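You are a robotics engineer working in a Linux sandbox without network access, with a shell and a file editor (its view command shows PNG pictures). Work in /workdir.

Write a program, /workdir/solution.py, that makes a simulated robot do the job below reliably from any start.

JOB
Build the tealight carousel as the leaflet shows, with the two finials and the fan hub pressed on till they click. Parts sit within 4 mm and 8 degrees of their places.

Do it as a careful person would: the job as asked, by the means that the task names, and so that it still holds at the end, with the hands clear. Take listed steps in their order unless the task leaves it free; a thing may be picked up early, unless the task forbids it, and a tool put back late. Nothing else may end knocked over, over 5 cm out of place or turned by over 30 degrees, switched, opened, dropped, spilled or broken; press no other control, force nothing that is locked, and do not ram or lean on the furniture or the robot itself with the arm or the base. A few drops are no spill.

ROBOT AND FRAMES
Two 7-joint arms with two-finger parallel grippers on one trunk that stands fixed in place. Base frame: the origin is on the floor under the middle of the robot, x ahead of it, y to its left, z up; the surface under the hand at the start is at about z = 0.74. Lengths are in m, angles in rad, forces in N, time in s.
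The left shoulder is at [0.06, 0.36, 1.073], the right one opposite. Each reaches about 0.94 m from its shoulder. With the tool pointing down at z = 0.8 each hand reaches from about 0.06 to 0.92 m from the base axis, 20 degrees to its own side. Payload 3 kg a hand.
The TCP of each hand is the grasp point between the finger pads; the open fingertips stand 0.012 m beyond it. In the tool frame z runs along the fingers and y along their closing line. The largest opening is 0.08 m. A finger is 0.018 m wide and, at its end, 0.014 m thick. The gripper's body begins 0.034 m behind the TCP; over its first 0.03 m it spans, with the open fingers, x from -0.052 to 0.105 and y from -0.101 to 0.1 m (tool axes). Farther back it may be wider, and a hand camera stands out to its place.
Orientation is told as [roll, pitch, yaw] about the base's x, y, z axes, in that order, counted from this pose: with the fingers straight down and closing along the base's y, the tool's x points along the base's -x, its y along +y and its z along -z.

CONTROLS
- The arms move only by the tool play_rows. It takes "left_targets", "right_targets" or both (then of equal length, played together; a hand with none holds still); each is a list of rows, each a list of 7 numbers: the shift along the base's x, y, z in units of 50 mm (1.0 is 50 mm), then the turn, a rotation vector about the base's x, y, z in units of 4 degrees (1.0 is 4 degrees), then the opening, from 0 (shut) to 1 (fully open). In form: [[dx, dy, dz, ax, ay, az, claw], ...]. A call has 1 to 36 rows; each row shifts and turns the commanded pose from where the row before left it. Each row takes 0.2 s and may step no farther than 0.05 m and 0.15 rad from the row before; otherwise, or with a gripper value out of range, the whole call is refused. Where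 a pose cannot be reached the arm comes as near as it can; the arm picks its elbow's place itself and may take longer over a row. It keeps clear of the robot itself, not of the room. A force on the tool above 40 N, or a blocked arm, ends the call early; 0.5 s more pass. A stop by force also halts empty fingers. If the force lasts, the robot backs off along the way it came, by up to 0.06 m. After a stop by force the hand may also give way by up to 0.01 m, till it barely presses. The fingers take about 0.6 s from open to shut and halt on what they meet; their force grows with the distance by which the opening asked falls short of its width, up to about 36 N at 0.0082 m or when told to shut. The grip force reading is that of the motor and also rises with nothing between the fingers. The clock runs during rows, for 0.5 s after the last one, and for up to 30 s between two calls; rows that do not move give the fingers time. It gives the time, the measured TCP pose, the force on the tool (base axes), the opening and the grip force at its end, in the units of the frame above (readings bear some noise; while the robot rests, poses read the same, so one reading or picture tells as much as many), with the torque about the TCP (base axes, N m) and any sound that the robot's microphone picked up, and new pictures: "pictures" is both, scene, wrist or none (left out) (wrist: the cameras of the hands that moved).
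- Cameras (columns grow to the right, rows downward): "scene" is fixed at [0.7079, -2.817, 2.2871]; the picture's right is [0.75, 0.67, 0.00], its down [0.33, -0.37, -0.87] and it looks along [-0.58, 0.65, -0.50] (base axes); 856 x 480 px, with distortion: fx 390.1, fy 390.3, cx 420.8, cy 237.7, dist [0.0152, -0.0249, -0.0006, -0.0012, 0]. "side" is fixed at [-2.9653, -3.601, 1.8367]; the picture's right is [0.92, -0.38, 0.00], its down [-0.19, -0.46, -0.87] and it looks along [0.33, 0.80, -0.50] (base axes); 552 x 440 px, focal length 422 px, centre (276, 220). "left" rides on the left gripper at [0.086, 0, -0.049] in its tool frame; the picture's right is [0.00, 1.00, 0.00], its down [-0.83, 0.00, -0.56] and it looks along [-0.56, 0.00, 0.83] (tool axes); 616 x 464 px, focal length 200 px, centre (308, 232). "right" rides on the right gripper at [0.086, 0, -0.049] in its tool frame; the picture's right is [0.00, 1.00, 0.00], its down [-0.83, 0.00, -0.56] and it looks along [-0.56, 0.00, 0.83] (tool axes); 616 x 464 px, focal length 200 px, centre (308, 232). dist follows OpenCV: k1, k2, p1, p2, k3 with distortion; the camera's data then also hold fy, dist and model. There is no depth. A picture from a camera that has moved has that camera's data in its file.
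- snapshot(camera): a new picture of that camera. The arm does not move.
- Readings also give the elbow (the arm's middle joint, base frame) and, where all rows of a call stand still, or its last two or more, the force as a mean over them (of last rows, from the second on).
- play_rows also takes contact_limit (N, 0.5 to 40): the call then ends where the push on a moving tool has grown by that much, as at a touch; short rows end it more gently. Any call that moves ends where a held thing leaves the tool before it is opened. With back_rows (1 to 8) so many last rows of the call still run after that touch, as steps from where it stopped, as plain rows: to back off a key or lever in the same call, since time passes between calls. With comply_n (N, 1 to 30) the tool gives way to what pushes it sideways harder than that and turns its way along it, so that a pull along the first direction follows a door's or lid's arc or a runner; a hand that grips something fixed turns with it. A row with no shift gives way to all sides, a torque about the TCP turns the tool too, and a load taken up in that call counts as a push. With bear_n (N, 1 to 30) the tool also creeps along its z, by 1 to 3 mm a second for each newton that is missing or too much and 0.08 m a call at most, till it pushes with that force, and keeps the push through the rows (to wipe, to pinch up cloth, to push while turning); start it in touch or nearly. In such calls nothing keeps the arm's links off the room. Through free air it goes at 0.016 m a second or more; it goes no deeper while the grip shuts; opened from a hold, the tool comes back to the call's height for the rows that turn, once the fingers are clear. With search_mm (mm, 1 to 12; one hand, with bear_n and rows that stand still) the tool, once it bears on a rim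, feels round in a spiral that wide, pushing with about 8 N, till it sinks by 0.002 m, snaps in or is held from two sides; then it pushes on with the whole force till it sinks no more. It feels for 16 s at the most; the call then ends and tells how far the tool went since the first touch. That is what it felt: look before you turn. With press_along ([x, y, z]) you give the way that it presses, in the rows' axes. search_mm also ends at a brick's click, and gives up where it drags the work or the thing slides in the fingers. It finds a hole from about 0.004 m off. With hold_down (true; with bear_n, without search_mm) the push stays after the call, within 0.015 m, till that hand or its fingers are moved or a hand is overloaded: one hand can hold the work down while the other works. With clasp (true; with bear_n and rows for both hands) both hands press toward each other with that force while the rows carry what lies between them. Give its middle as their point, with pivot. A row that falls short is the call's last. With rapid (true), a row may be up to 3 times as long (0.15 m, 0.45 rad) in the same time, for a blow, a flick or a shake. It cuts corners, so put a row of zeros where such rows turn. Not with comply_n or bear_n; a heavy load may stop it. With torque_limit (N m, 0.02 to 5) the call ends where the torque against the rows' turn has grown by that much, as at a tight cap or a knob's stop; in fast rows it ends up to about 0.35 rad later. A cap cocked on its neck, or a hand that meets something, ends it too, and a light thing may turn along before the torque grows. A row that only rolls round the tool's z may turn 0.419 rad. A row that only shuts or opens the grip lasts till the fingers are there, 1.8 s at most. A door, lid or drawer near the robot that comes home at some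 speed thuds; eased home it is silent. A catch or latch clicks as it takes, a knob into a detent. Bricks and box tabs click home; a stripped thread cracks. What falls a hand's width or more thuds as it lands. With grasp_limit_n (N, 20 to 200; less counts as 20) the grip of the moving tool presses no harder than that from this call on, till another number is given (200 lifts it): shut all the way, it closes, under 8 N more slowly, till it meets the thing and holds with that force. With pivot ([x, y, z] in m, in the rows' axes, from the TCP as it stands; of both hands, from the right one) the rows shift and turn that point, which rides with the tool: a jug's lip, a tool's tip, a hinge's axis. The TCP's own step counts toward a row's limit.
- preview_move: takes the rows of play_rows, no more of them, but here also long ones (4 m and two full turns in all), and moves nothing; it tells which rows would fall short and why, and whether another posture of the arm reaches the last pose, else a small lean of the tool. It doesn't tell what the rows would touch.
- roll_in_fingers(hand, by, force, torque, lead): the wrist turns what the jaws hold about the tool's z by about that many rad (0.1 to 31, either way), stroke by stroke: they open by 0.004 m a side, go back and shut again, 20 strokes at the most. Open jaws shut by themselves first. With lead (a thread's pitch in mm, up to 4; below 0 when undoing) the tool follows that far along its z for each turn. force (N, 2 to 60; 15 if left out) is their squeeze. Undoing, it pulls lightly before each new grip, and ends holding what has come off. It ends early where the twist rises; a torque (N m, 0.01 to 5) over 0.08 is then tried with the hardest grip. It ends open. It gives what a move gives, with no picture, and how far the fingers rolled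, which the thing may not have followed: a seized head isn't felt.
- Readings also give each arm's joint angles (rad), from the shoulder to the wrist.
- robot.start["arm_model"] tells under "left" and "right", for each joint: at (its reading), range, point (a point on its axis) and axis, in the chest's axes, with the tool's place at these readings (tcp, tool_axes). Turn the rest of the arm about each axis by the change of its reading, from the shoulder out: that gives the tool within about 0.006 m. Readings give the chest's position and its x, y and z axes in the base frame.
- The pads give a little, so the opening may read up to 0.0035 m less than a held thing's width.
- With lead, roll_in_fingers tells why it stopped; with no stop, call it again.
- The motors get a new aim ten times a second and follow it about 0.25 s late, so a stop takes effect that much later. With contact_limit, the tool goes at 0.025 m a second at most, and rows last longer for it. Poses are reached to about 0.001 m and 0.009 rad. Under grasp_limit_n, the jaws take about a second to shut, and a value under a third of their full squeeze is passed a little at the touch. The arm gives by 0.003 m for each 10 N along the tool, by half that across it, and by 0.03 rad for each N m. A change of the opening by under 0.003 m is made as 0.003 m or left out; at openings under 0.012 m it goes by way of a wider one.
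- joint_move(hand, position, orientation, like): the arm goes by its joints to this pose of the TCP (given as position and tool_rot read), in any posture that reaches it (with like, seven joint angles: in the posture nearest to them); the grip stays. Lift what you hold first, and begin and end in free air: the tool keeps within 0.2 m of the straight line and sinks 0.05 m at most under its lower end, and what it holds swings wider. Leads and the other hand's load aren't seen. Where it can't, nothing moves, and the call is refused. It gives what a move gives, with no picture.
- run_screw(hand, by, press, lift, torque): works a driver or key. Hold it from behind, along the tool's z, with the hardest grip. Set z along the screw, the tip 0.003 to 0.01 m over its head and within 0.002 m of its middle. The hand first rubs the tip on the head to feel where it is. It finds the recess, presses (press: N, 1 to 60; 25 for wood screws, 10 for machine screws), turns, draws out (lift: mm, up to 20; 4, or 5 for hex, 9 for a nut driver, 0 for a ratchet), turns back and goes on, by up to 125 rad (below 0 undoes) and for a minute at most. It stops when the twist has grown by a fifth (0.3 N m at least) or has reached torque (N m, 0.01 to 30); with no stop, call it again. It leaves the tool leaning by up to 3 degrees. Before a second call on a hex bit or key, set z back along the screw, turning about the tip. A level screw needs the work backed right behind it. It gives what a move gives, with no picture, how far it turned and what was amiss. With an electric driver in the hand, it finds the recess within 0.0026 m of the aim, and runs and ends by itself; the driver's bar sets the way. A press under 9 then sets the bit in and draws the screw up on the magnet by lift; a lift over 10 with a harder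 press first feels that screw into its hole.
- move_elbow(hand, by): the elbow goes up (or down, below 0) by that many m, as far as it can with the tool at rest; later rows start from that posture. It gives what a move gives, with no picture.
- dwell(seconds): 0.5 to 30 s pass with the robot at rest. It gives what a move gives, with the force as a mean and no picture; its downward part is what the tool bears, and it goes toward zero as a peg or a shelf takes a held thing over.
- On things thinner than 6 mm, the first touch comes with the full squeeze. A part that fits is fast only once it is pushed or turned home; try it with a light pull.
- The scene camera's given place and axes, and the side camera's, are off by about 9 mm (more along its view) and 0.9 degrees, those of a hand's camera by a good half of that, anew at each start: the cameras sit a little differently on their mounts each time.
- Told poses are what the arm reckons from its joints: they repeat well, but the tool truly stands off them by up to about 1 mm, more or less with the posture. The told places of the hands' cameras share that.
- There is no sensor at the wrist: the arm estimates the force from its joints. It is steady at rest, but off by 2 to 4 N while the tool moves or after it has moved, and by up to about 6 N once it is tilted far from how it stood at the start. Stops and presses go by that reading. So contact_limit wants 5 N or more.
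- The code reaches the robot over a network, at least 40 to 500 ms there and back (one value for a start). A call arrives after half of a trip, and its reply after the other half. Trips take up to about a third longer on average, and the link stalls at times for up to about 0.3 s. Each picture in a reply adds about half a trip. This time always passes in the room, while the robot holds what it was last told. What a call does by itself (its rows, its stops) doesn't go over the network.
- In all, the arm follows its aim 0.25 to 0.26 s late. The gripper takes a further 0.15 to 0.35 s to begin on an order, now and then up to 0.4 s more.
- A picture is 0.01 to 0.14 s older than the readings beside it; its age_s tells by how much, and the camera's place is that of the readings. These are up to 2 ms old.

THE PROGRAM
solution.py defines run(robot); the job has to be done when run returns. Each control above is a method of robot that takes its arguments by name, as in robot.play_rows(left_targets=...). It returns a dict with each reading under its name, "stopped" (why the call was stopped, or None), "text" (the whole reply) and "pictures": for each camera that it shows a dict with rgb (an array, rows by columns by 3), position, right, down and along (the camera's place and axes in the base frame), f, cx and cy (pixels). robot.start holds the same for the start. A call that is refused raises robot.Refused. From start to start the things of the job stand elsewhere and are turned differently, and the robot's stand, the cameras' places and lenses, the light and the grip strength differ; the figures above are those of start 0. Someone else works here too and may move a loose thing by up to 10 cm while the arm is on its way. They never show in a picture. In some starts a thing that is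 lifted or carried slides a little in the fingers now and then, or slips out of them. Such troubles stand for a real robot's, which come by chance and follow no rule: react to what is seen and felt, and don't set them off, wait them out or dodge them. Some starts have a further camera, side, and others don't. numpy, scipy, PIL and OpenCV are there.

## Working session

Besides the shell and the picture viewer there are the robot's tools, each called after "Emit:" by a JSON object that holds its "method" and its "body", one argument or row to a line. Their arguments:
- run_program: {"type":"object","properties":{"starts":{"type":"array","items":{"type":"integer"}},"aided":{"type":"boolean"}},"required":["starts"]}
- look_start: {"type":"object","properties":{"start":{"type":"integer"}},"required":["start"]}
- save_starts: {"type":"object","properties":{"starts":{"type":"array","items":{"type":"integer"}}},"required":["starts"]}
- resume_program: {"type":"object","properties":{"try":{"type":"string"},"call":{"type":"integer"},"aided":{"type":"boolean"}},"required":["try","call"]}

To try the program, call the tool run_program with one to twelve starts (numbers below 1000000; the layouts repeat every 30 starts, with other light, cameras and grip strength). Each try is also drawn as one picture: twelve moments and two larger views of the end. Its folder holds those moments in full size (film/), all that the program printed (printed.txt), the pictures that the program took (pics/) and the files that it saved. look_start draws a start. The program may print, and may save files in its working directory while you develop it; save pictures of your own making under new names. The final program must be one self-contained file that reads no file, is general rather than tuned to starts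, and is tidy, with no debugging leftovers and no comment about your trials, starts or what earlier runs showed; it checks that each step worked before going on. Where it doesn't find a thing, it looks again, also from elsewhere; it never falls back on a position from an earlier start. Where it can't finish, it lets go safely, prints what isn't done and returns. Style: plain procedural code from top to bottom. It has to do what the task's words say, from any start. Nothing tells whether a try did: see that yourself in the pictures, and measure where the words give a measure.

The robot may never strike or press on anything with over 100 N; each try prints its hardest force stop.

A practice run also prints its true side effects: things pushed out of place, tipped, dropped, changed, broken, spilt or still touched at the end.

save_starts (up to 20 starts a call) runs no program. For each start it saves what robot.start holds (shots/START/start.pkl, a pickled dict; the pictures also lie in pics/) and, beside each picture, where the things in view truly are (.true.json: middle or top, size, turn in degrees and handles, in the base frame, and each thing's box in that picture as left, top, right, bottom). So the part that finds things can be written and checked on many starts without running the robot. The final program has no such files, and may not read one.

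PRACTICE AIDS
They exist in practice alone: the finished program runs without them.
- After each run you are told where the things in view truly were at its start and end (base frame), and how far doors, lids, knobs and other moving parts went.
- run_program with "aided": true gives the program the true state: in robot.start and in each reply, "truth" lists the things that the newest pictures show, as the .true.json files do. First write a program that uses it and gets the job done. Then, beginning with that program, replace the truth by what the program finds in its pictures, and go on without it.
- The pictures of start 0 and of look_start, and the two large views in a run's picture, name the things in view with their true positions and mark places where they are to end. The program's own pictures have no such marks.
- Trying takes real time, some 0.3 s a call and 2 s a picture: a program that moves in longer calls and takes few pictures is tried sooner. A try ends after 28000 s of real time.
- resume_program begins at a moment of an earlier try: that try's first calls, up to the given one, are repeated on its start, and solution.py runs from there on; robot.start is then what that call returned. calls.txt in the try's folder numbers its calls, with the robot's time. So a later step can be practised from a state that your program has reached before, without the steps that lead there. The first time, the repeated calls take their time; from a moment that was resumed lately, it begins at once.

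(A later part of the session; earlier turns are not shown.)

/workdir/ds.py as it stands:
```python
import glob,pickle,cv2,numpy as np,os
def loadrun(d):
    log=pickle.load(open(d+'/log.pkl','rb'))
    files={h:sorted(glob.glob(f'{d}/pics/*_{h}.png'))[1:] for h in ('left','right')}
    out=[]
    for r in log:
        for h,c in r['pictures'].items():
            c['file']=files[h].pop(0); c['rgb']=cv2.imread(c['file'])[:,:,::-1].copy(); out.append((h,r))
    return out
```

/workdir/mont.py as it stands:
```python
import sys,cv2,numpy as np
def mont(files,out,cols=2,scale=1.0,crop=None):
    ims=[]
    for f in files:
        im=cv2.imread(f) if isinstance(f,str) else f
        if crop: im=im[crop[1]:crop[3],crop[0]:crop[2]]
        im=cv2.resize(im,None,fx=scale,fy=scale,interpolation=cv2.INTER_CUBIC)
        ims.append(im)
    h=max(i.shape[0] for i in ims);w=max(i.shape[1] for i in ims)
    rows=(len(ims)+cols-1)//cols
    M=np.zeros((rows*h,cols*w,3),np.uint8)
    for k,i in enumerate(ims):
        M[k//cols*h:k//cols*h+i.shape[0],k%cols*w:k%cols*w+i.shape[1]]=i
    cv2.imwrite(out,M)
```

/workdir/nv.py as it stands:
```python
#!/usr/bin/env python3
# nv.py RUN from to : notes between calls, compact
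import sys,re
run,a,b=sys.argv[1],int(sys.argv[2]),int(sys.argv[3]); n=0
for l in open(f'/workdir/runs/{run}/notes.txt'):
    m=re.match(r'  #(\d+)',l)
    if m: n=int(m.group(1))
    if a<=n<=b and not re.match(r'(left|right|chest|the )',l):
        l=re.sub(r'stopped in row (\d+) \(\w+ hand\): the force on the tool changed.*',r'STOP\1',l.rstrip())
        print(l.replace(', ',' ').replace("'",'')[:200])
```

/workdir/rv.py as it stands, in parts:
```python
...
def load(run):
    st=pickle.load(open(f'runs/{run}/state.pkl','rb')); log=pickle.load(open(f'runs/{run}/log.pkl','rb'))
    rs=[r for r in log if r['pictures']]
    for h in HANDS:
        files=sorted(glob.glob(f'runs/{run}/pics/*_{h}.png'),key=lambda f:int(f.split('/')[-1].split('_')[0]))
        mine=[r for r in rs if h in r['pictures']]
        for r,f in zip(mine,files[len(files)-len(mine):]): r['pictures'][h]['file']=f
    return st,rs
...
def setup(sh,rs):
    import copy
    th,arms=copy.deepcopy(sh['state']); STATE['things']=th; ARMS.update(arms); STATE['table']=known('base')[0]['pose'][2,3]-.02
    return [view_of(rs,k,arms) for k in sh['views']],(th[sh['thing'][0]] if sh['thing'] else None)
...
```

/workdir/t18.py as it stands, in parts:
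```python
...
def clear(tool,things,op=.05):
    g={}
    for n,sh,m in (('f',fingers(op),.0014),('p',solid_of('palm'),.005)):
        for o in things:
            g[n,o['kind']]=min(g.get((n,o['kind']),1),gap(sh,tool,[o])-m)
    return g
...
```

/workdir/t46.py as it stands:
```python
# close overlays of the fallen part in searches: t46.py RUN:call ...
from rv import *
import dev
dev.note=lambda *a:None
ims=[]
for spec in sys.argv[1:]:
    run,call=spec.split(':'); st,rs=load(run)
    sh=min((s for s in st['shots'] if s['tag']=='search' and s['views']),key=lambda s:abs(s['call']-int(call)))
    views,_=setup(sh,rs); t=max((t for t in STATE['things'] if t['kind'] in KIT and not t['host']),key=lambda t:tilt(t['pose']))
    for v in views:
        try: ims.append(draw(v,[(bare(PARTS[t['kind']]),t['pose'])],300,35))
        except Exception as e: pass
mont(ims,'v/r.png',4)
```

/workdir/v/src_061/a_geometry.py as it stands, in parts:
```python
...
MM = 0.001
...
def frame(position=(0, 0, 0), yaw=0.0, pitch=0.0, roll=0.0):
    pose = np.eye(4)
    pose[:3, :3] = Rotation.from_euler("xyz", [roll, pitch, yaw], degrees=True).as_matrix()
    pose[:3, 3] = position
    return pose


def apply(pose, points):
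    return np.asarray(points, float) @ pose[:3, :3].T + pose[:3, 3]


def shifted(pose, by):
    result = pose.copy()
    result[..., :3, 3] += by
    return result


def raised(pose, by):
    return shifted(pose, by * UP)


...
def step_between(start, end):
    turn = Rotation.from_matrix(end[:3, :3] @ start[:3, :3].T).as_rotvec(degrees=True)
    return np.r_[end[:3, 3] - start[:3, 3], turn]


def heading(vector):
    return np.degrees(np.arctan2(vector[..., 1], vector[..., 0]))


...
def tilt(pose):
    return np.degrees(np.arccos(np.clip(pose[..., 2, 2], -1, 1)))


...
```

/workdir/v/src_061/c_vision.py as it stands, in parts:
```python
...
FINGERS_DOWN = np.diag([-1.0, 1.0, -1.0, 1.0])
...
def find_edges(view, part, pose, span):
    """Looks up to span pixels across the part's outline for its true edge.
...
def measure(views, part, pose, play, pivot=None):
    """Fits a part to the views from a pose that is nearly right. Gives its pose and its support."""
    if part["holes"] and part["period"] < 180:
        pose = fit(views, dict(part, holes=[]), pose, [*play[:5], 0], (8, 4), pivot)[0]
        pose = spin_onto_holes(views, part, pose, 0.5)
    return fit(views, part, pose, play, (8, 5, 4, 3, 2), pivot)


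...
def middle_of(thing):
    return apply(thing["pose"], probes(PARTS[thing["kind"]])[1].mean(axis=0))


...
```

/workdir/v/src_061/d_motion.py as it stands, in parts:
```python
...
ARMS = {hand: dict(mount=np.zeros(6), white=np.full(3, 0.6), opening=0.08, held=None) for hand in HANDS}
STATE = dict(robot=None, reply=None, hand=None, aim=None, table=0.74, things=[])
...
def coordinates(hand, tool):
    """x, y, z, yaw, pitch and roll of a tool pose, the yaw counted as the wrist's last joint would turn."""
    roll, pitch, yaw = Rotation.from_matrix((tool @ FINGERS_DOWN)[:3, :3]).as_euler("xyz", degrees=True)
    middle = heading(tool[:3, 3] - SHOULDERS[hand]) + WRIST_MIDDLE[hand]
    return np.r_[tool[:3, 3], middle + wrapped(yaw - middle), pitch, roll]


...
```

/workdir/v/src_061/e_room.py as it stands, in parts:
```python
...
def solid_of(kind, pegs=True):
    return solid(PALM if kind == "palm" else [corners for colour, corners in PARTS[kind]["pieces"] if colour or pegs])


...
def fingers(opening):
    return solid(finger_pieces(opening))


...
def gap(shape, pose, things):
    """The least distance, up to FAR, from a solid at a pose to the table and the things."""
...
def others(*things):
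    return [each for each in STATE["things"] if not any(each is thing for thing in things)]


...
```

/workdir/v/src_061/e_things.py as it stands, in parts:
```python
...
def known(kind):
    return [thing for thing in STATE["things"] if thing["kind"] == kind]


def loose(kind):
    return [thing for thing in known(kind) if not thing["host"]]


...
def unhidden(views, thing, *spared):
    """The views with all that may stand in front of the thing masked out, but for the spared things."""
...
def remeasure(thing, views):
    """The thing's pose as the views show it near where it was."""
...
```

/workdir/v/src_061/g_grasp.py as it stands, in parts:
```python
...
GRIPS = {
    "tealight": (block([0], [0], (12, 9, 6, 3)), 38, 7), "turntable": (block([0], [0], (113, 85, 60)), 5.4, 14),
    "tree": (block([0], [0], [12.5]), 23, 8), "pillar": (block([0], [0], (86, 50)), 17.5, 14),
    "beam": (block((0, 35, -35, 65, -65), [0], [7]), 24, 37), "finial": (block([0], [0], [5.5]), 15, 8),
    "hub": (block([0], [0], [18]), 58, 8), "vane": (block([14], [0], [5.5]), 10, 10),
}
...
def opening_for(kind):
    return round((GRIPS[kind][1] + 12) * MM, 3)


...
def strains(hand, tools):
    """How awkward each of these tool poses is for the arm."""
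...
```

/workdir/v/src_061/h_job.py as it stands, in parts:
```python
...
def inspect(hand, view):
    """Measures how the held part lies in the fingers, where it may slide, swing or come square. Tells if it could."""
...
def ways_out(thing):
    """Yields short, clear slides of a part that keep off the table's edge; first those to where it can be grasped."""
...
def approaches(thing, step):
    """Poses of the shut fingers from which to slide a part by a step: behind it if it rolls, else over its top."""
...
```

View /workdir/v/r.png

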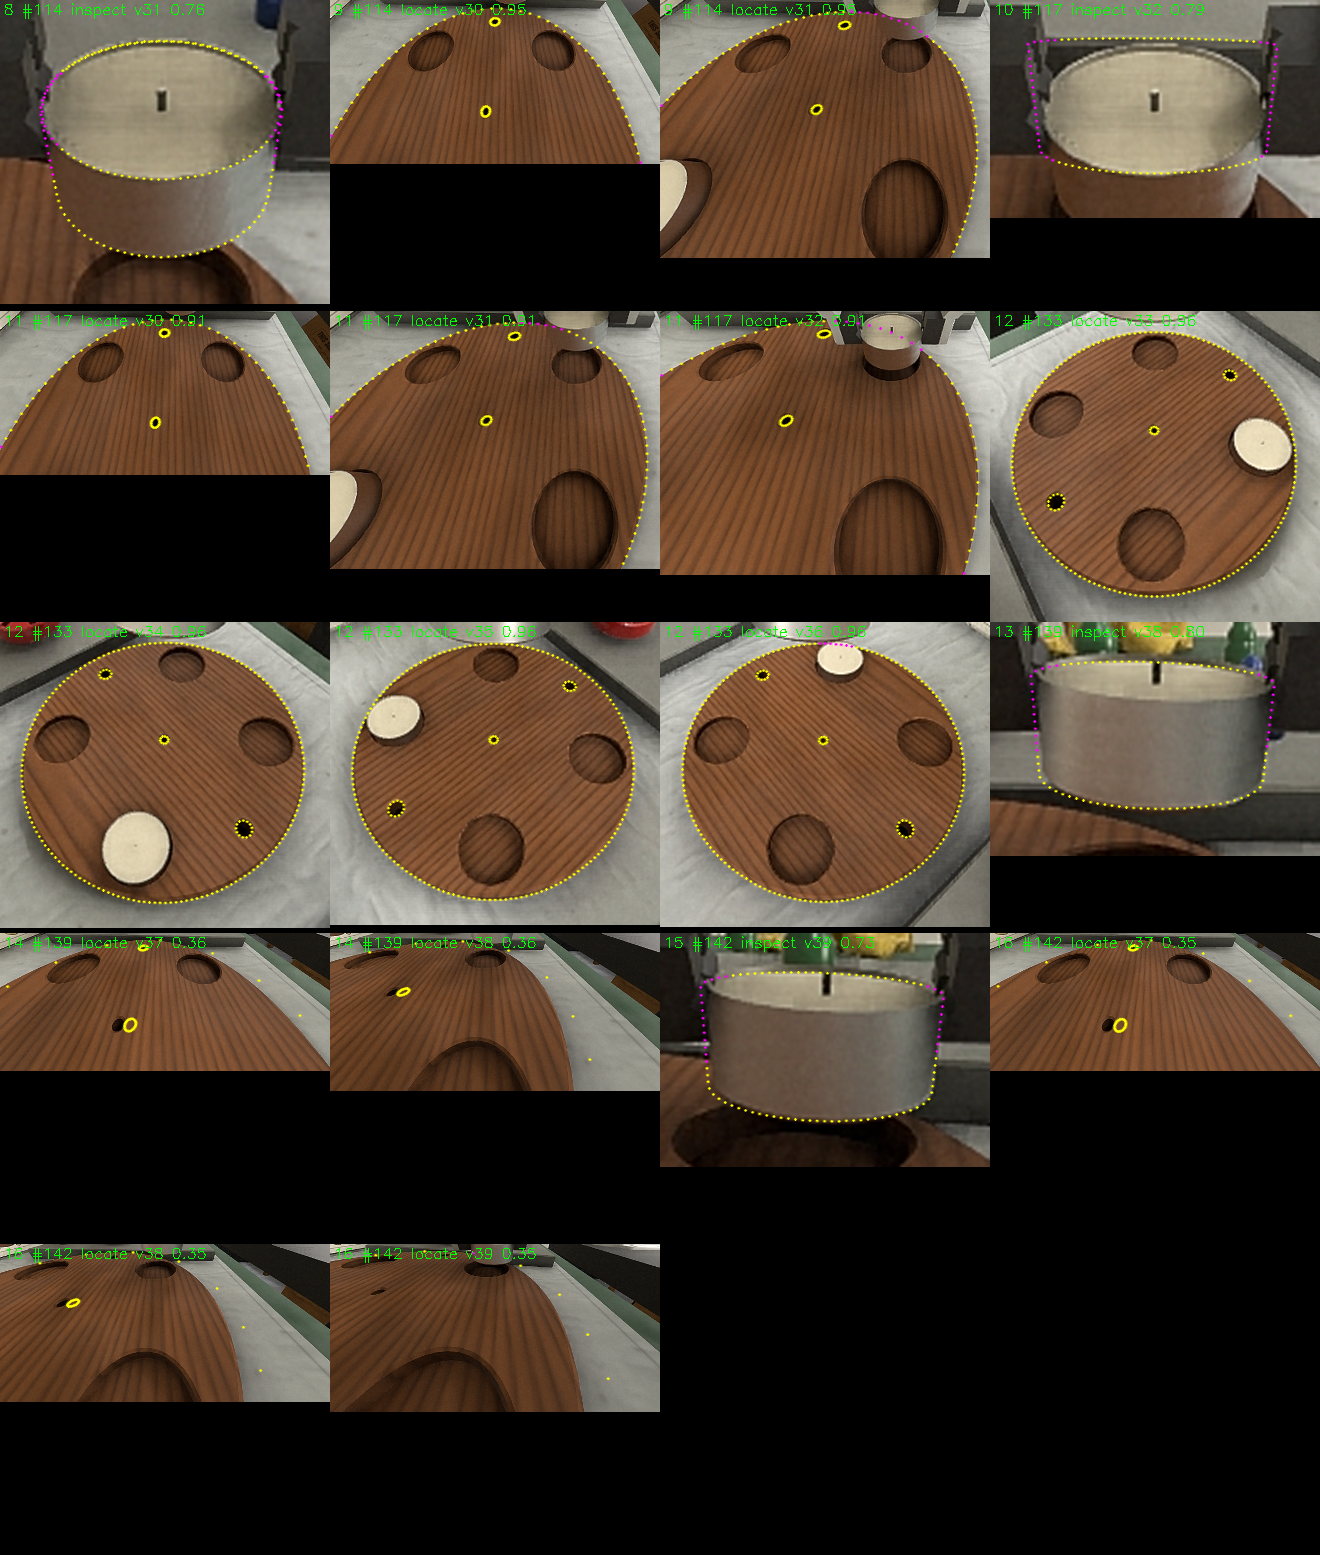

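```bash
cd /workdir && for s in 211 216; do echo == $s; awk '/SAY dropped/{n++} n>=1' runs/061_start$s/notes.txt | grep -v "^  #\|^   s\|^choose\|^over\|^  preview\|^inspect\|locate turntable" | grep -v "cand.*good 0\.[0-4]" | sed 's/, / /g; s/\(\.[0-9][0-9][0-9]\)[0-9]*/\1/g' | cut -c1-125 | grep -v "^searched" | head -50; done
```

```text
== 211
SAY dropped tree row 6 at call 250 [0.565 -0.162 0.872] 0.0
SAY setback tree at call 253 
  cand tree True [-121.890 -330.931 7.641] 106 score 0.78 good 0.82 low 18.1 True
CHECKPOINT 265 tree real 317
locate tree 2 0.68 [1.2 -0.8 0.3 0.0 0.0 0.0] [0.603 -0.153 0.758] tilt 0.0
inserted tree [-0.514 -1.156 -3.05]
CHECKPOINT 295 tree real 383
locate tree 2 0.78 [1.2 -0.4 0.2 0.0 0.0 -0.0] [0.603 -0.099 0.758] tilt 0.0
SAY dropped tree row 6 at call 309 [0.646 -0.049 0.888] 0.0
SAY setback tree at call 312 
  cand tree True [-79.224 -190.405 7.781] 102 score 0.45 good 0.67 low 18.0 True
  cand tree True [-79.086 -190.506 7.512] 105 score 0.46 good 0.64 low 17.9 True
  cand tree True [-79.170 -190.517 7.512] 104 score 0.46 good 0.62 low 18.0 True
  cand tree True [-79.071 -190.356 7.999] 101 score 0.44 good 0.63 low 18.2 True
CHECKPOINT 326 tree real 483
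locate tree 2 0.78 [0.1 -0.3 -0.1 -0.8 0.4 0.5] [0.561 -0.201 0.774] tilt 106.5
SAY slide tree at call 335 [-0.013 0.05 0.0]
  cand tree True [-149.584 -308.849 6.709] 120 score 0.60 good 0.52 low 15.8 True
  cand tree True [-149.462 -308.823 7.577] 105 score 0.60 good 0.75 low 18.0 True
CHECKPOINT 349 tree real 904
locate tree 2 0.73 [-0.2 0.6 1.1 -5.1 -1.8 -0.4] [0.621 -0.062 0.773] tilt 106.9
SAY slide tree at call 358 [-0.065 0.065 0.0]
  cand tree True [-96.793 -141.969 8.239] 106 score 0.72 good 0.82 low 19.0 True
CHECKPOINT 372 tree real 1163
locate tree 2 0.76 [-0.4 -0.8 0.5 -1.2 0.4 -1.1] [0.558 -0.179 0.774] tilt 106.0
SAY slide tree at call 381 [-0.013 -0.05 0.0]
  cand tree True [-149.531 -347.492 7.895] 105 score 0.49 good 0.79 low 18.4 True
CHECKPOINT 395 tree real 1364
locate tree 2 0.72 [0.2 -0.4 -0.9 -1.9 -0.4 1.0] [0.572 0.015 0.774] tilt 105.2
SAY slide tree at call 407 [-0.024 0.089 0.0]
  cand tree False [-106.645 -115.438 3.095] 0 score 0.70 good 0.51 low -13.4 False
  cand tree False [-106.603 -115.452 3.579] 0 score 0.56 good 0.51 low -12.9 True
  cand tree False [-106.697 -115.359 3.287] 0 score 0.69 good 0.54 low -13.2 False
  cand tree False [-106.600 -115.488 3.366] 0 score 0.57 good 0.51 low -13.1 False
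  cand tree True [-98.395 -117.358 -11.072] 115 score 0.67 good 0.59 low -0.5 True
  cand tree True [-98.618 -117.513 -9.873] 105 score 0.60 good 0.73 low 0.7 True
== 216
SAY dropped tree row 6 at call 277 [0.444 -0.199 0.872] 0.0
SAY setback tree at call 280 
  cand tree True [-56.959 -125.309 -2.014] 71 score 0.64 good 0.79 low 0.7 True
CHECKPOINT 292 tree real 559
locate tree 2 0.89 [0.5 0.6 -0.0 0.0 0.0 0.0] [0.453 -0.250 0.758] tilt 0.0
inserted tree [-0.624 1.111 -2.706]
locate tree 1 0.51 [0.8 0.7 -0.3 2.4 -2.3 -0.0] [0.489 0.016 0.775] tilt 0.0
CHECKPOINT 319 tree real 656
locate tree 2 0.69 [0.9 -0.2 -0.3 -1.8 3.5 -2.4] [0.455 -0.086 0.748] tilt 70.6
SAY dropped tree row 4 at call 335 [0.453 -0.144 0.822] 0.0
SAY setback tree at call 338 shunt
  cand tree True [-7.231 -129.012 -12.143] 119 score 0.64 good 0.58 low -2.1 True
  cand tree True [-6.332 -129.459 -9.369] 97 score 0.57 good 0.63 low 0.4 True
  cand tree True [-7.403 -128.783 -11.062] 110 score 0.53 good 0.59 low 0.1 True
  cand tree True [-6.573 -129.323 -9.830] 100 score 0.49 good 0.62 low 0.5 True
CHECKPOINT 352 tree real 809
locate tree 2 0.6 [1.0 0.1 1.0 1.4 5.7 -0.7] [0.488 -0.104 0.754] tilt 103.3
SAY slide tree at call 361 [0.052 0.0 0.0]
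  cand tree True [37.717 -130.587 -9.611] 105 score 0.66 good 0.69 low 1.3 True
CHECKPOINT 375 tree real 984
  cand tree True [37.868 -130.85 -9.481] 105 score 0.54 good 0.64 low 1.4 True
  cand tree True [38.007 -130.662 -9.236] 103 score 0.58 good 0.68 low 1.6 True
  cand tree True [37.152 -130.349 -9.567] 114 score 0.54 good 0.54 low 1.6 True
CHECKPOINT 388 tree real 1329
  cand tree True [37.550 -130.609 -9.563] 103 score 0.54 good 0.68 low 1.1 True
CHECKPOINT 401 tree real 1548
  cand tree True [37.907 -130.696 -9.352] 103 score 0.56 good 0.69 low 1.4 True
```

```bash
cd /workdir && awk '/CHECKPOINT 326/{n++} n>=1' runs/061_start211/notes.txt | grep -v "^  #" | head -22 | cut -c1-200; echo; awk '/CHECKPOINT 375/{n++} n>=1' runs/061_start216/notes.txt | grep -v "^  #" | head -14 | cut -c1-200
```

```text
CHECKPOINT 326 tree real 483
choose tree roll 0 inf
choose tree roll 0 inf
choose tree roll 0 inf
choose tree roll 0 inf
choose tree roll 0 inf
choose tree roll 0 6.62 right [0.638, -0.193, 0.774, -77.475, 61.505, -0.0] [0.694, 0.076, 0.782, 104.269, -22.0, 0.0] tilt 18
choose tree roll 0 inf
choose tree roll 0 6.95 right [0.745, -0.194, 0.774, -97.475, 61.505, 0.0] [0.694, 0.076, 0.782, 104.269, -22.0, 0.0] tilt 18
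choose tree roll 0 inf
choose tree roll 0 inf
choose tree roll 11 inf
choose tree roll 11 inf
choose tree roll 0 inf
choose tree roll 11 inf
choose tree roll 11 inf
choose tree roll 0 6.62 right [0.638, -0.193, 0.774, -77.475, 61.505, -0.0] [0.694, 0.076, 0.782, 104.269, -22.0, 0.0] tilt 18
choose tree roll 11 inf
choose tree roll 0 6.95 right [0.745, -0.194, 0.774, -97.475, 61.505, 0.0] [0.694, 0.076, 0.782, 104.269, -22.0, 0.0] tilt 18
choose tree roll 11 inf
choose tree roll 0 inf
choose tree roll -11 inf

CHECKPOINT 375 tree real 984
choose tree roll 0 inf
choose tree roll 0 inf
choose tree roll 0 5.83 right [0.434, -0.166, 0.775, 92.522, 60.319, -0.0] [0.521, 0.093, 0.781, -45.944, -27.0, 0.0] tilt 18
choose tree roll 0 inf
choose tree roll 0 6.22 right [0.597, -0.343, 0.775, -87.478, 60.319, -0.0] [0.521, 0.093, 0.781, -45.944, -27.0, 0.0] tilt 18
choose tree roll 0 inf
choose tree roll 0 6.21 right [0.489, -0.344, 0.775, -87.478, 60.319, -0.0] [0.521, 0.093, 0.781, -45.944, -27.0, 0.0] tilt 18
choose tree roll 0 inf
choose tree roll 0 6.23 right [0.381, -0.344, 0.775, -87.478, 60.319, -0.0] [0.521, 0.093, 0.781, -45.944, -27.0, 0.0] tilt 18
choose tree roll 0 inf
choose tree roll 11 inf
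choose tree roll 11 inf
choose tree roll 0 5.83 right [0.434, -0.166, 0.775, 92.522, 60.319, -0.0] [0.521, 0.093, 0.781, -45.944, -27.0, 0.0] tilt 18
```

```bash
cd /workdir && cat > t50.py <<'EOF'
from rv import *
import dev
dev.note=lambda *a:None
def why(hand,t,op,things):
    out=[]
    for o in things+[None]:
        for nm,sh,least in (('f',fingers(op),1.4),('p',solid_of('palm'),5)):
            g=min(gap(sh,raised(t,l),[o] if o else []) for l in (0,.008,.025,.05,.09))/MM
            if g<least and (o is None or g<min(gap(sh,raised(t,l),[]) for l in (0,))/MM): out.append('%s:%s %.1f'%(nm,o and o['kind'],g))
    return 'strain %.1f '%strains(hand,t[None])[0]+' '.join(out)
if __name__=='__main__':
  for spec in sys.argv[1:]:
    run,call=spec.split(':'); st=pickle.load(open(f'runs/{run}/state.pkl','rb'))
    arms,state=pickle.loads(st['checks'][int(call)]); ARMS.update(arms); STATE.update(state)
    print('tray',known('tray')[0]['pose'][:3,3],'table',STATE['table'])
    for th in loose('tree'):
        P=th['pose']; print(P[:3,3],'tilt %.0f heading %.0f'%(tilt(P),heading(P[:3,2])))
        if tilt(P)<20: continue
        for lean in (0,-20,20):
          for d in (3.5,9.5):
            t=frame(apply(P,GRIPS['tree'][0][0]),heading(P[:3,2]),lean)@FINGERS_DOWN@frame([0,0,-d*MM])
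            print('   ',lean,d,why('right',t,opening_for('tree'),STATE['things']))
EOF
python3 t50.py 061_start211:326 061_start216:375; python3 t46.py 061_start211:326 061_start216:375
```

```text
tray [ 0.64 -0.1   0.76] table 0.7399737475341696
[ 0.56 -0.2   0.77] tilt 106 heading 64
    0 3.5 strain 0.0 
    0 9.5 strain 0.0 
    -20 3.5 strain 0.5 
    -20 9.5 strain 0.5 
    20 3.5 strain 0.1 
    20 9.5 strain 0.1 
[ 0.62 -0.06  0.77] tilt 102 heading 103
    0 3.5 strain 0.0 f:hub -7.7
    0 9.5 strain 0.0 f:hub -6.5
    -20 3.5 strain 0.1 f:hub -7.3 f:tray 0.6
    -20 9.5 strain 0.1 f:hub -7.4
    20 3.5 strain 0.2 f:hub -7.7 f:tray 0.6
    20 9.5 strain 0.2 f:hub -7.3
tray [ 0.49 -0.25  0.76] table 0.7394524879039667
[ 0.53 -0.1   0.76] tilt 105 heading -27
    0 3.5 strain 0.3 f:base -3.5 f:tray -8.6
    0 9.5 strain 0.3 f:base -3.5 f:tray -7.0
    -20 3.5 strain 0.6 f:base -3.8 p:base -7.5 p:hub -1.6 p:turntable 4.1 f:tray -8.8 p:tealight -4.3
    -20 9.5 strain 0.6 f:base -2.3 p:base -1.8 p:hub 4.4 f:tray -8.8 p:tealight -4.3
    20 3.5 strain 0.4 f:base -5.4 p:hub -1.5 p:pillar -25.2 f:tray -8.7
    20 9.5 strain 0.4 f:base -3.9 p:hub 4.3 p:pillar -24.0 f:tray -8.7
```

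View /workdir/v/r.png

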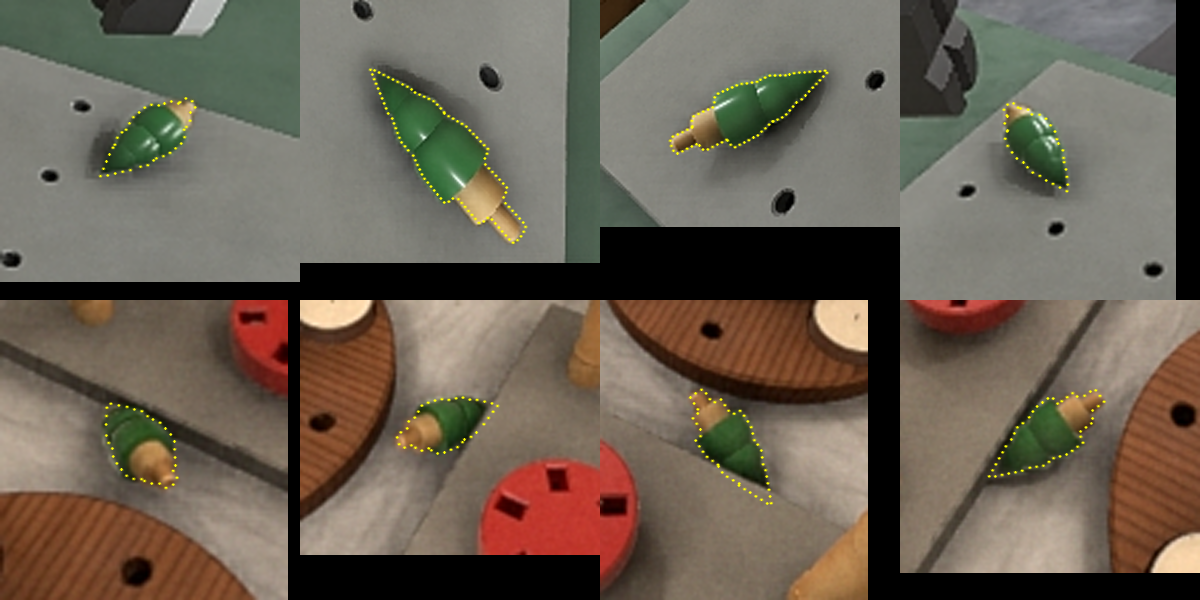

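```bash
cd /workdir && cat > t49.py <<'EOF'
from rv import *
import dev
from t50 import why
dev.note=lambda *a:None
dev.choose=lambda *a:None
for spec in sys.argv[1:]:
    run,call=spec.split(':'); st=pickle.load(open(f'runs/{run}/state.pkl','rb'))
    arms,state=pickle.loads(st['checks'][int(call)]); ARMS.update(arms); STATE.update(state)
    th=max(loose('tree'),key=lambda x:tilt(x['pose'])); B=known('base')[0]['pose'][:3,3]; T=known('tray')[0]['pose']
    print(call,'start gap %.1f'%(gap(solid_of('tree'),raised(th['pose'],.003),others(th))/MM),'mid',(middle_of(th)-B)/MM)
    for step in ways_out(th):
        tools=approaches(th,step); best=None
        for t in tools:
            g=[min(gap(fingers(0),shifted(t,s*step),others(th)) for s in (0,.4,.8,1.15))/MM,min(gap(solid_of('palm'),shifted(t,s*step),others(th)) for s in (0,.4,.8,1.15))/MM]
            sc=min(g[0],g[1]-3.6)
            if best is None or sc>best[0]: best=(sc,g,t)
        t=best[2]; print('  ',(step/MM).round(),np.round(best[1],1),((coordinates('right',t)-np.r_[B,0,0,0])/[MM,MM,MM,1,1,1]).round(),why('right',t,0,STATE['things']),'|',why('right',shifted(t,1.15*step),0,others(th)))
EOF
python3 t49.py 061_start216:375; awk '/dropped vane row 2/{n++} n>=1' runs/061_start220/notes.txt | grep -v "^  #\|^   s\|^over\|^  preview" | grep -v "cand.*good 0\.[0-4]" | sed 's/, / /g; s/\(\.[0-9][0-9][0-9]\)[0-9]*/\1/g' | cut -c1-135 | grep -v "^searched\|inf$" | head -50
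```

```text
375 start gap -1.4 mid [  37.72 -130.59   -9.61]
   [39. 22.  0.] [-8.4 -2.9] [   0. -149.   -0.  -60.    0.    0.] strain 0.5 f:hub -7.3 f:tray -8.4 | strain 0.5 p:pillar -3.2 f:tray 0.2
   [43. 12.  0.] [-5.   2.6] [ -11. -132.    3.  105.   24.    0.] strain 0.2 f:tray -5.0 | strain 0.2 p:turntable 2.6 p:pillar 3.3
   [77. 21.  0.] [-8.4 -4.9] [ -10. -137.   -0.  105.    0.    0.] strain 0.0 f:tray -8.4 | strain 0.0 p:pillar 2.8 p:pillar -2.7
   [69. 40.  0.] [-8.4 -2.9] [   0. -149.   -0.  -60.    0.    0.] strain 0.5 f:hub -7.3 f:tray -8.4 | strain 0.5 
   [-43.  12.   0.] [-4.8  3.5] [  75. -132.    4.   75.   12.  -12.] strain 0.1 f:tray -4.8 | strain 0.1 p:tealight 3.5
   [-77.  21.   0.] [-4.8  4.7] [  75. -132.    4.   75.   12.  -12.] strain 0.1 f:tray -4.8 | strain 0.1 f:base -0.5
SAY dropped vane row 2 at call 917 [0.325 -0.036 0.885] 0.0
SAY setback vane at call 920 
  cand vane False [-93.887 -179.793 5.707] 8 score 0.86 good 0.94 low 8.9 True
CHECKPOINT 932 vane real 1404
choose vane roll 0 1.06 right [0.341 -0.215 0.783 71.58 -0.061 8.055] [0.462 0.097 0.923 159.488 0.333 -0.308] tilt 0
choose vane roll 0 1.06 right [0.503 -0.127 0.783 71.58 -0.061 8.055] [0.462 0.097 0.923 159.488 0.333 -0.308] tilt 0
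choose vane roll 0 1.06 right [0.449 -0.215 0.783 71.58 -0.061 8.055] [0.462 0.097 0.923 159.488 0.333 -0.308] tilt 0
choose vane roll 0 1.08 right [0.395 -0.127 0.783 71.58 -0.061 8.055] [0.462 0.097 0.923 159.488 0.333 -0.308] tilt 0
choose vane roll 0 1.06 right [0.341 -0.215 0.783 71.58 -0.061 8.055] [0.462 0.097 0.923 159.488 0.333 -0.308] tilt 0
choose vane roll 0 1.06 right [0.503 -0.127 0.783 71.58 -0.061 8.055] [0.462 0.097 0.923 159.488 0.333 -0.308] tilt 0
choose vane roll 0 1.06 right [0.449 -0.215 0.783 71.58 -0.061 8.055] [0.462 0.097 0.923 159.488 0.333 -0.308] tilt 0
choose vane roll 0 1.08 right [0.395 -0.127 0.783 71.58 -0.061 8.055] [0.462 0.097 0.923 159.488 0.333 -0.308] tilt 0
choose vane roll -11 3.2 right [0.333 -0.038 0.775 91.994 -8.051 -2.974] [0.462 0.095 0.923 161.065 -7.511 -11.407] tilt 0
locate vane 2 0.95 [-0.1 -0.2 0.5 1.1 0.3 0.2] [0.332 -0.022 0.760] tilt 8.4
inspect vane 0.9 [1.1 0.1 1.4 -0.5 3.9 0.0]
locate hub 3 0.99 [-0.8 -0.8 -0.1 -0.5 1.0 0.2] [0.428 0.108 0.882] tilt 0.7
inspect vane 0.84 [0.1 0.2 0.1 -0.2 0.1 -0.2]
locate hub 4 0.98 [0.0 -0.2 -0.1 -0.5 -0.1 0.1] [0.428 0.108 0.882] tilt 1.0
inserted vane [1.501 1.026 0.155]
locate vane 1 0.14 [-1.2 2.0 0.1 -1.4 -1.1 -1.8] [0.447 0.103 0.908] tilt 2.4
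locate vane 4 0.05 [5.2 4.5 -0.3 3.3 -4.6 -4.5] [0.453 0.105 0.907] tilt 4.8
SAY setback vane at call 978 
  cand vane False [72.729 36.501 8.963] 14 score 0.89 good 0.77 low 7.9 False
  cand vane False [72.663 36.606 9.866] 19 score 0.88 good 0.85 low 7.8 True
CHECKPOINT 991 vane real 1474
choose vane roll 0 1.18 left [0.342 -0.126 0.784 -105.278 -5.941 -17.657] [0.462 0.097 0.923 -20.224 0.158 -0.969] tilt 1
choose vane roll 0 1.19 left [0.409 0.482 0.785 -25.278 -5.941 -17.657] [0.462 0.097 0.923 -20.224 0.158 -0.969] tilt 1
choose vane roll 0 1.19 left [0.517 0.482 0.785 -25.278 -5.941 -17.657] [0.462 0.097 0.923 -20.224 0.158 -0.969] tilt 1
choose vane roll 0 1.33 left [0.525 0.314 0.785 -45.278 -5.941 -17.657] [0.462 0.097 0.923 -20.224 0.158 -0.969] tilt 1
choose vane roll 0 1.18 left [0.342 -0.126 0.784 -105.278 -5.941 -17.657] [0.462 0.097 0.923 -20.224 0.158 -0.969] tilt 1
choose vane roll 0 1.19 left [0.409 0.482 0.785 -25.278 -5.941 -17.657] [0.462 0.097 0.923 -20.224 0.158 -0.969] tilt 1
choose vane roll 0 1.19 left [0.517 0.482 0.785 -25.278 -5.941 -17.657] [0.462 0.097 0.923 -20.224 0.158 -0.969] tilt 1
choose vane roll 0 1.33 left [0.525 0.314 0.785 -45.278 -5.941 -17.657] [0.462 0.097 0.923 -20.224 0.158 -0.969] tilt 1
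choose vane roll 0 1.18 left [0.342 -0.126 0.784 -105.278 -5.941 -17.657] [0.462 0.097 0.923 -20.224 0.158 -0.969] tilt 1
choose vane roll 0 1.19 left [0.409 0.482 0.785 -25.278 -5.941 -17.657] [0.462 0.097 0.923 -20.224 0.158 -0.969] tilt 1
choose vane roll 0 1.19 left [0.517 0.482 0.785 -25.278 -5.941 -17.657] [0.462 0.097 0.923 -20.224 0.158 -0.969] tilt 1
choose vane roll 0 1.33 left [0.525 0.314 0.785 -45.278 -5.941 -17.657] [0.462 0.097 0.923 -20.224 0.158 -0.969] tilt 1
choose vane roll 0 1.18 left [0.342 -0.126 0.784 -105.278 -5.941 -17.657] [0.462 0.097 0.923 -20.224 0.158 -0.969] tilt 1
choose vane roll 0 1.19 left [0.409 0.482 0.785 -25.278 -5.941 -17.657] [0.462 0.097 0.923 -20.224 0.158 -0.969] tilt 1
choose vane roll 0 1.19 left [0.517 0.482 0.785 -25.278 -5.941 -17.657] [0.462 0.097 0.923 -20.224 0.158 -0.969] tilt 1
choose vane roll 0 1.33 left [0.525 0.314 0.785 -45.278 -5.941 -17.657] [0.462 0.097 0.923 -20.224 0.158 -0.969] tilt 1
choose vane roll 0 1.18 left [0.342 -0.126 0.784 -105.278 -5.941 -17.657] [0.462 0.097 0.923 -20.224 0.158 -0.969] tilt 1
choose vane roll 0 1.19 left [0.409 0.482 0.785 -25.278 -5.941 -17.657] [0.462 0.097 0.923 -20.224 0.158 -0.969] tilt 1
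choose vane roll 0 1.19 left [0.517 0.482 0.785 -25.278 -5.941 -17.657] [0.462 0.097 0.923 -20.224 0.158 -0.969] tilt 1
choose vane roll 0 1.33 left [0.525 0.314 0.785 -45.278 -5.941 -17.657] [0.462 0.097 0.923 -20.224 0.158 -0.969] tilt 1
  cand vane False [72.632 36.168 8.748] 14 score 0.93 good 0.80 low 7.2 False
  cand vane False [72.596 35.966 8.319] 11 score 0.91 good 0.77 low 7.7 False
  cand vane False [50.310 13.453 19.780] 4 score 0.73 good 0.55 low 25.8 True
  cand vane False [72.689 36.271 8.772] 14 score 0.86 good 0.79 low 6.5 False
  cand vane False [72.603 36.264 9.046] 16 score 0.93 good 0.81 low 6.9 False
```

```bash
cd /workdir && ./nv.py 061_start220 948 966 | grep -v "^choose\|cand\|shown" | cut -c1-170 | grep -v " p r 2  " ; python3 rv.py 061_start220 950-966 330 4
```

```text
  #948 p r 21  t=1826.1 [0.4033 0.0383 0.9733] [-0.4 -7.8 159.1] F [-1.2 0.3 0.8] w 0.0091 32.3
  #951 p r 9  t=1830.2 [0.457 0.179 0.973] [-0.1 -7.7 159.4] F [-1.4 0.2 -0.1] w 0.0091 31.7
  #954 p r 7  t=1833.8 [0.463 0.0962 0.9635] [-0.4 -7.5 159.6] F [-0.4 -0.8 0.3] w 0.0091 31.8
inspect vane 0.9 [1.1 0.1 1.4 -0.5 3.9 0.0]
   spin 0.92 1.0
locate hub 3 0.99 [-0.8 -0.8 -0.1 -0.5 1.0 0.2] [0.4283 0.1085 0.8826] tilt 0.7
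  #957 p r 6  t=1837.4 [0.4626 0.0957 0.9404] [0.1 -12.4 159.5] F [-1.0 -0.2 1.0] w 0.0091 32.1
inspect vane 0.84 [0.1 0.2 0.1 -0.2 0.1 -0.2]
   spin 0.91 3.0
locate hub 4 0.98 [0.0 -0.2 -0.1 -0.5 -0.1 0.1] [0.4284 0.1083 0.8825] tilt 1.0
over [0.5 0.4 13.1 -0.1 0.1 -0.0]
  #960 p r 18 {bear_n: 10 press_along: [0 0 -1]} t=1844.3 [0.4647 0.0973 0.9234] [0.3 -12.3 159.5] F [0.2 -0.1 9.7] w 0.0091 32.0
inserted vane [1.5012 1.0263 0.1558]
  #962 p r 6  t=1848.2 [0.4632 0.0962 0.9535] [0.3 -12.3 159.5] F [-0.6 0.2 -1.7] w 0.022 0.1
locate vane 1 0.14 [-1.2 2.0 0.1 -1.4 -1.1 -1.8] [0.4471 0.1034 0.908] tilt 2.4
  #965 p r 30  t=1856.6 [0.3291 -0.5504 1.0497] [-0.1 0.1 0.1] F [-1.1 -0.6 -0.2] w 0.022 0.0
  #966 m r 0 {hand: right by: 0.2} t=1857.9 [0.329 -0.5503 1.0495] [-0.1 0.1 0.1] F [-1.0 -0.9 0.1] w 0.022 0.1  {right hand out of reach approached as far as the arm can
```

View /workdir/v/r.png

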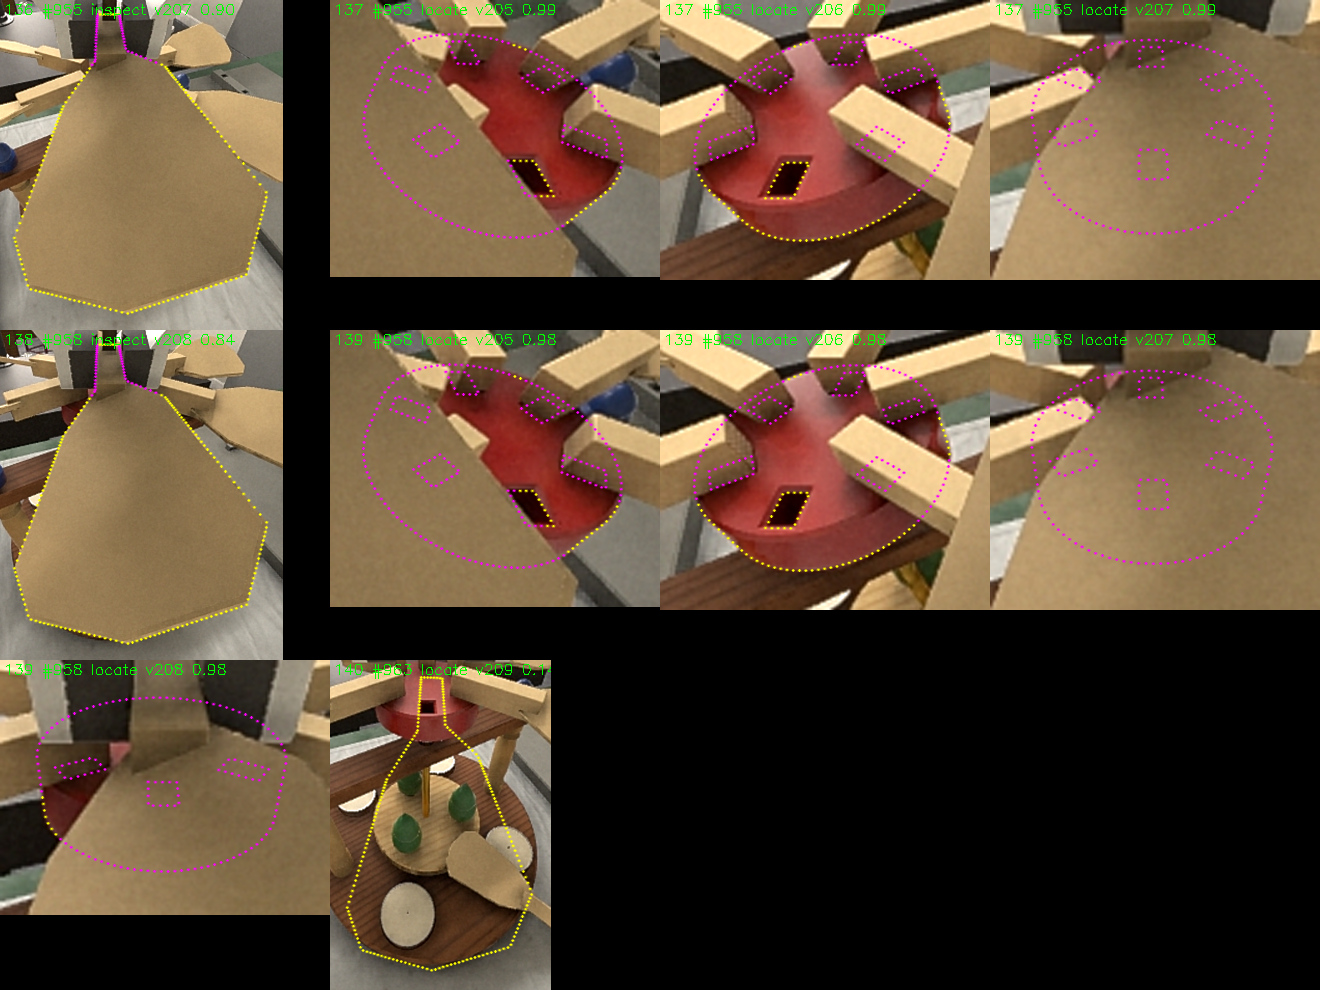

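```bash
cd /workdir && cat > t51.py <<'EOF'
# where a rival start wins in inspect / locate: t51.py RUN...
from rv import *
import dev,multiprocessing as mp,re
dev.note=lambda *a:None; dev.record=lambda *a:None
def matched(views,part,pose,good): return good*sum(len(find_edges(v,part,pose,2)) for v in views)
OUT=[]
def spy(views,part,starts,play,pivot=None):
    pose,good=measure(views,part,starts[0],play,pivot)
    rivals=[measure(views,part,s,play,pivot) for s in starts[1:] if good<0.62]
    r=max([(pose,good)]+[x for x in rivals if x[1]>good+.2],key=itemgetter(1))
    if r[0] is not pose: OUT.append('first %.2f (%d) rival %.2f (%d) step %s'%(good,matched(views,part,pose,good),r[1],matched(views,part,*r),(step_between(pose,r[0])/[MM,MM,MM,1,1,1]).round()))
    return r
dev.best_fit=spy; dev.holding=lambda h:True
def one(run):
    st,rs=load(run); out=[]; n=0
    for sh in st['shots']:
        if sh['tag'] not in('inspect','locate'): continue
        if sh['tag']=='locate' and sh['kind']!='tealight': continue
        views,t=setup(sh,rs); OUT.clear(); n+=1
        if sh['tag']=='inspect':
            if norm(step_between(views[0]['tool']@t['hold'],sh['pose'])[:3])<.002: continue
            dev.inspect(views[0]['hand'],views[0])
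        elif t is not None and norm(step_between(t['pose'],sh['pose'])[:3])>.003: remeasure(t,unhidden(views,t))
        out+=['%s #%d %s %s %s'%(run,sh['call'],sh['tag'],sh['kind'],o) for o in OUT]
    return out
if __name__=='__main__':
    with mp.Pool(2) as p:
        for o in p.imap(one,sys.argv[1:]):
            for l in o: print(l,flush=True)
EOF
timeout 570 python3 t51.py $(ls runs | grep -E "^0(55|57|61|25|38|39)" | while read r; do [ -f runs/$r/state.pkl ] && echo $r; done) 2>&1 | tail -50
```

```text
025_start123 #145 inspect tealight first 0.19 (29) rival 0.75 (51) step [ 12.   8.   5.  29. -29.   1.]
038_start135 #720 inspect vane first 0.26 (15) rival 0.70 (27) step [-4.  2.  6. 10. 18. -0.]
039_start147 #86 inspect tealight first 0.56 (73) rival 0.80 (103) step [-1.  3.  2.  2.  0. -0.]
039_start151 #361 inspect tree first 0.34 (16) rival 0.58 (30) step [-1. -4.  4. -2.  1.  0.]
039_start151 #424 inspect tree first 0.33 (16) rival 0.54 (29) step [-2. -3.  4. -3.  2.  0.]
039_start153 #438 inspect pillar first 0.04 (9) rival 0.83 (209) step [-32.  15. -12.  11.   1. -22.]
039_start153 #614 inspect finial first 0.36 (10) rival 0.85 (23) step [-1. 12.  6. 54.  1.  0.]
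039_start153 #716 inspect finial first 0.36 (9) rival 0.63 (19) step [ 0.  2.  1. 15.  0.  0.]
055_start185 #815 inspect vane first 0.35 (22) rival 0.94 (45) step [-1.  4.  2. 16.  1. -1.]
055_start186 #776 inspect vane first 0.45 (32) rival 0.91 (56) step [ 0.  3.  4.  8. -1.  1.]
055_start196 #261 inspect turntable first 0.32 (73) rival 0.90 (158) step [  7.   6. -36.   3.  -5.  -0.]
061_start209 #117 inspect tealight first 0.59 (78) rival 0.79 (46) step [ 0.  6. 11. 26.  0. -0.]
061_start209 #139 inspect tealight first 0.08 (5) rival 0.80 (54) step [ 1. -3. -9. -2. -2. -0.]
061_start210 #376 inspect tree first 0.60 (34) rival 0.85 (42) step [-1.  1.  5. -3. -6. -0.]
061_start214 #771 inspect vane first 0.42 (35) rival 0.91 (74) step [ 2.  1.  3.  6. -9.  0.]
061_start217 #416 inspect tree first 0.49 (25) rival 0.73 (41) step [ -7.  -6.  -5. -17.  19.   0.]
061_start217 #450 inspect tree first 0.12 (11) rival 0.86 (80) step [  1.   5.  -1. -26.   4.  22.]
061_start219 #420 inspect pillar first 0.60 (66) rival 0.87 (88) step [ -2.   5. -13.   3.   1.   0.]
```

```bash
cd /workdir && cat > t52.py <<'EOF'
import glob,re,numpy as np,collections
big=[];n=collections.Counter();sb=collections.Counter()
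for f in sorted(glob.glob('runs/05[57]_*/notes.txt')+glob.glob('runs/061_*/notes.txt')+glob.glob('runs/03[89]_*/notes.txt')):
    L=[l for l in open(f) if re.match('inspect|over|SAY|inserted|CHECK',l)]
    for i,l in enumerate(L):
        if l.startswith('over') and L[i-1].startswith('inspect'):
            p=L[i-1].split(None,3); v=np.array(eval(p[3])); n[p[1]]+=1
            if np.linalg.norm(v[:3])>2.5 or np.linalg.norm(v[3:])>5: big.append((f[5:17],p[1],p[2],v.tolist(),L[i+1].strip()[:50]))
        if l.startswith('SAY setback') and 'shunt' not in l and 'dropped' not in L[i-1] and '209' not in f: sb[l.split()[2]]+=1
print(n); print('setbacks',sb)
for b in big: print(*b)
EOF
python3 t52.py
```

```text
Counter({'tealight': 277, 'vane': 219, 'tree': 168, 'pillar': 101, 'finial': 93, 'turntable': 58, 'beam': 48, 'hub': 44})
setbacks Counter({'tealight': 20, 'tree': 15, 'finial': 8, 'beam': 3, 'vane': 2, 'pillar': 1})
061_start209 tealight 0.79 [5.6, 0.1, -11.0, -0.3, 24.0, 0.1] inserted tealight [1.4802, 1.6023, 14.5624]
061_start212 vane 0.86 [4.3, -0.4, -3.7, 0.1, 9.1, -0.6] inserted vane [0.4012, -0.6688, -0.194]
061_start215 finial 0.88 [1.5, 0.2, -0.0, 0.0, 5.5, -0.0] inserted finial [1.2186, -0.3667, 1.3931]
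061_start215 vane 0.98 [0.3, -0.3, -2.7, 0.9, -1.9, 0.4] inserted vane [0.7321, -0.222, 0.8451]
061_start217 tree 0.73 [0.3, 0.3, 11.8, -0.0, 25.8, -0.1] inserted tree [0.1576, 0.5344, -7.7574]
061_start220 tree 0.74 [-0.4, -0.0, 3.0, -0.1, 0.7, -0.0] inserted tree [0.5304, 1.2989, -2.7912]
061_start220 tree 0.41 [1.8, -0.4, -2.1, 0.4, 8.1, -0.2] inserted tree [0.7361, 0.6404, 4.7999]
```

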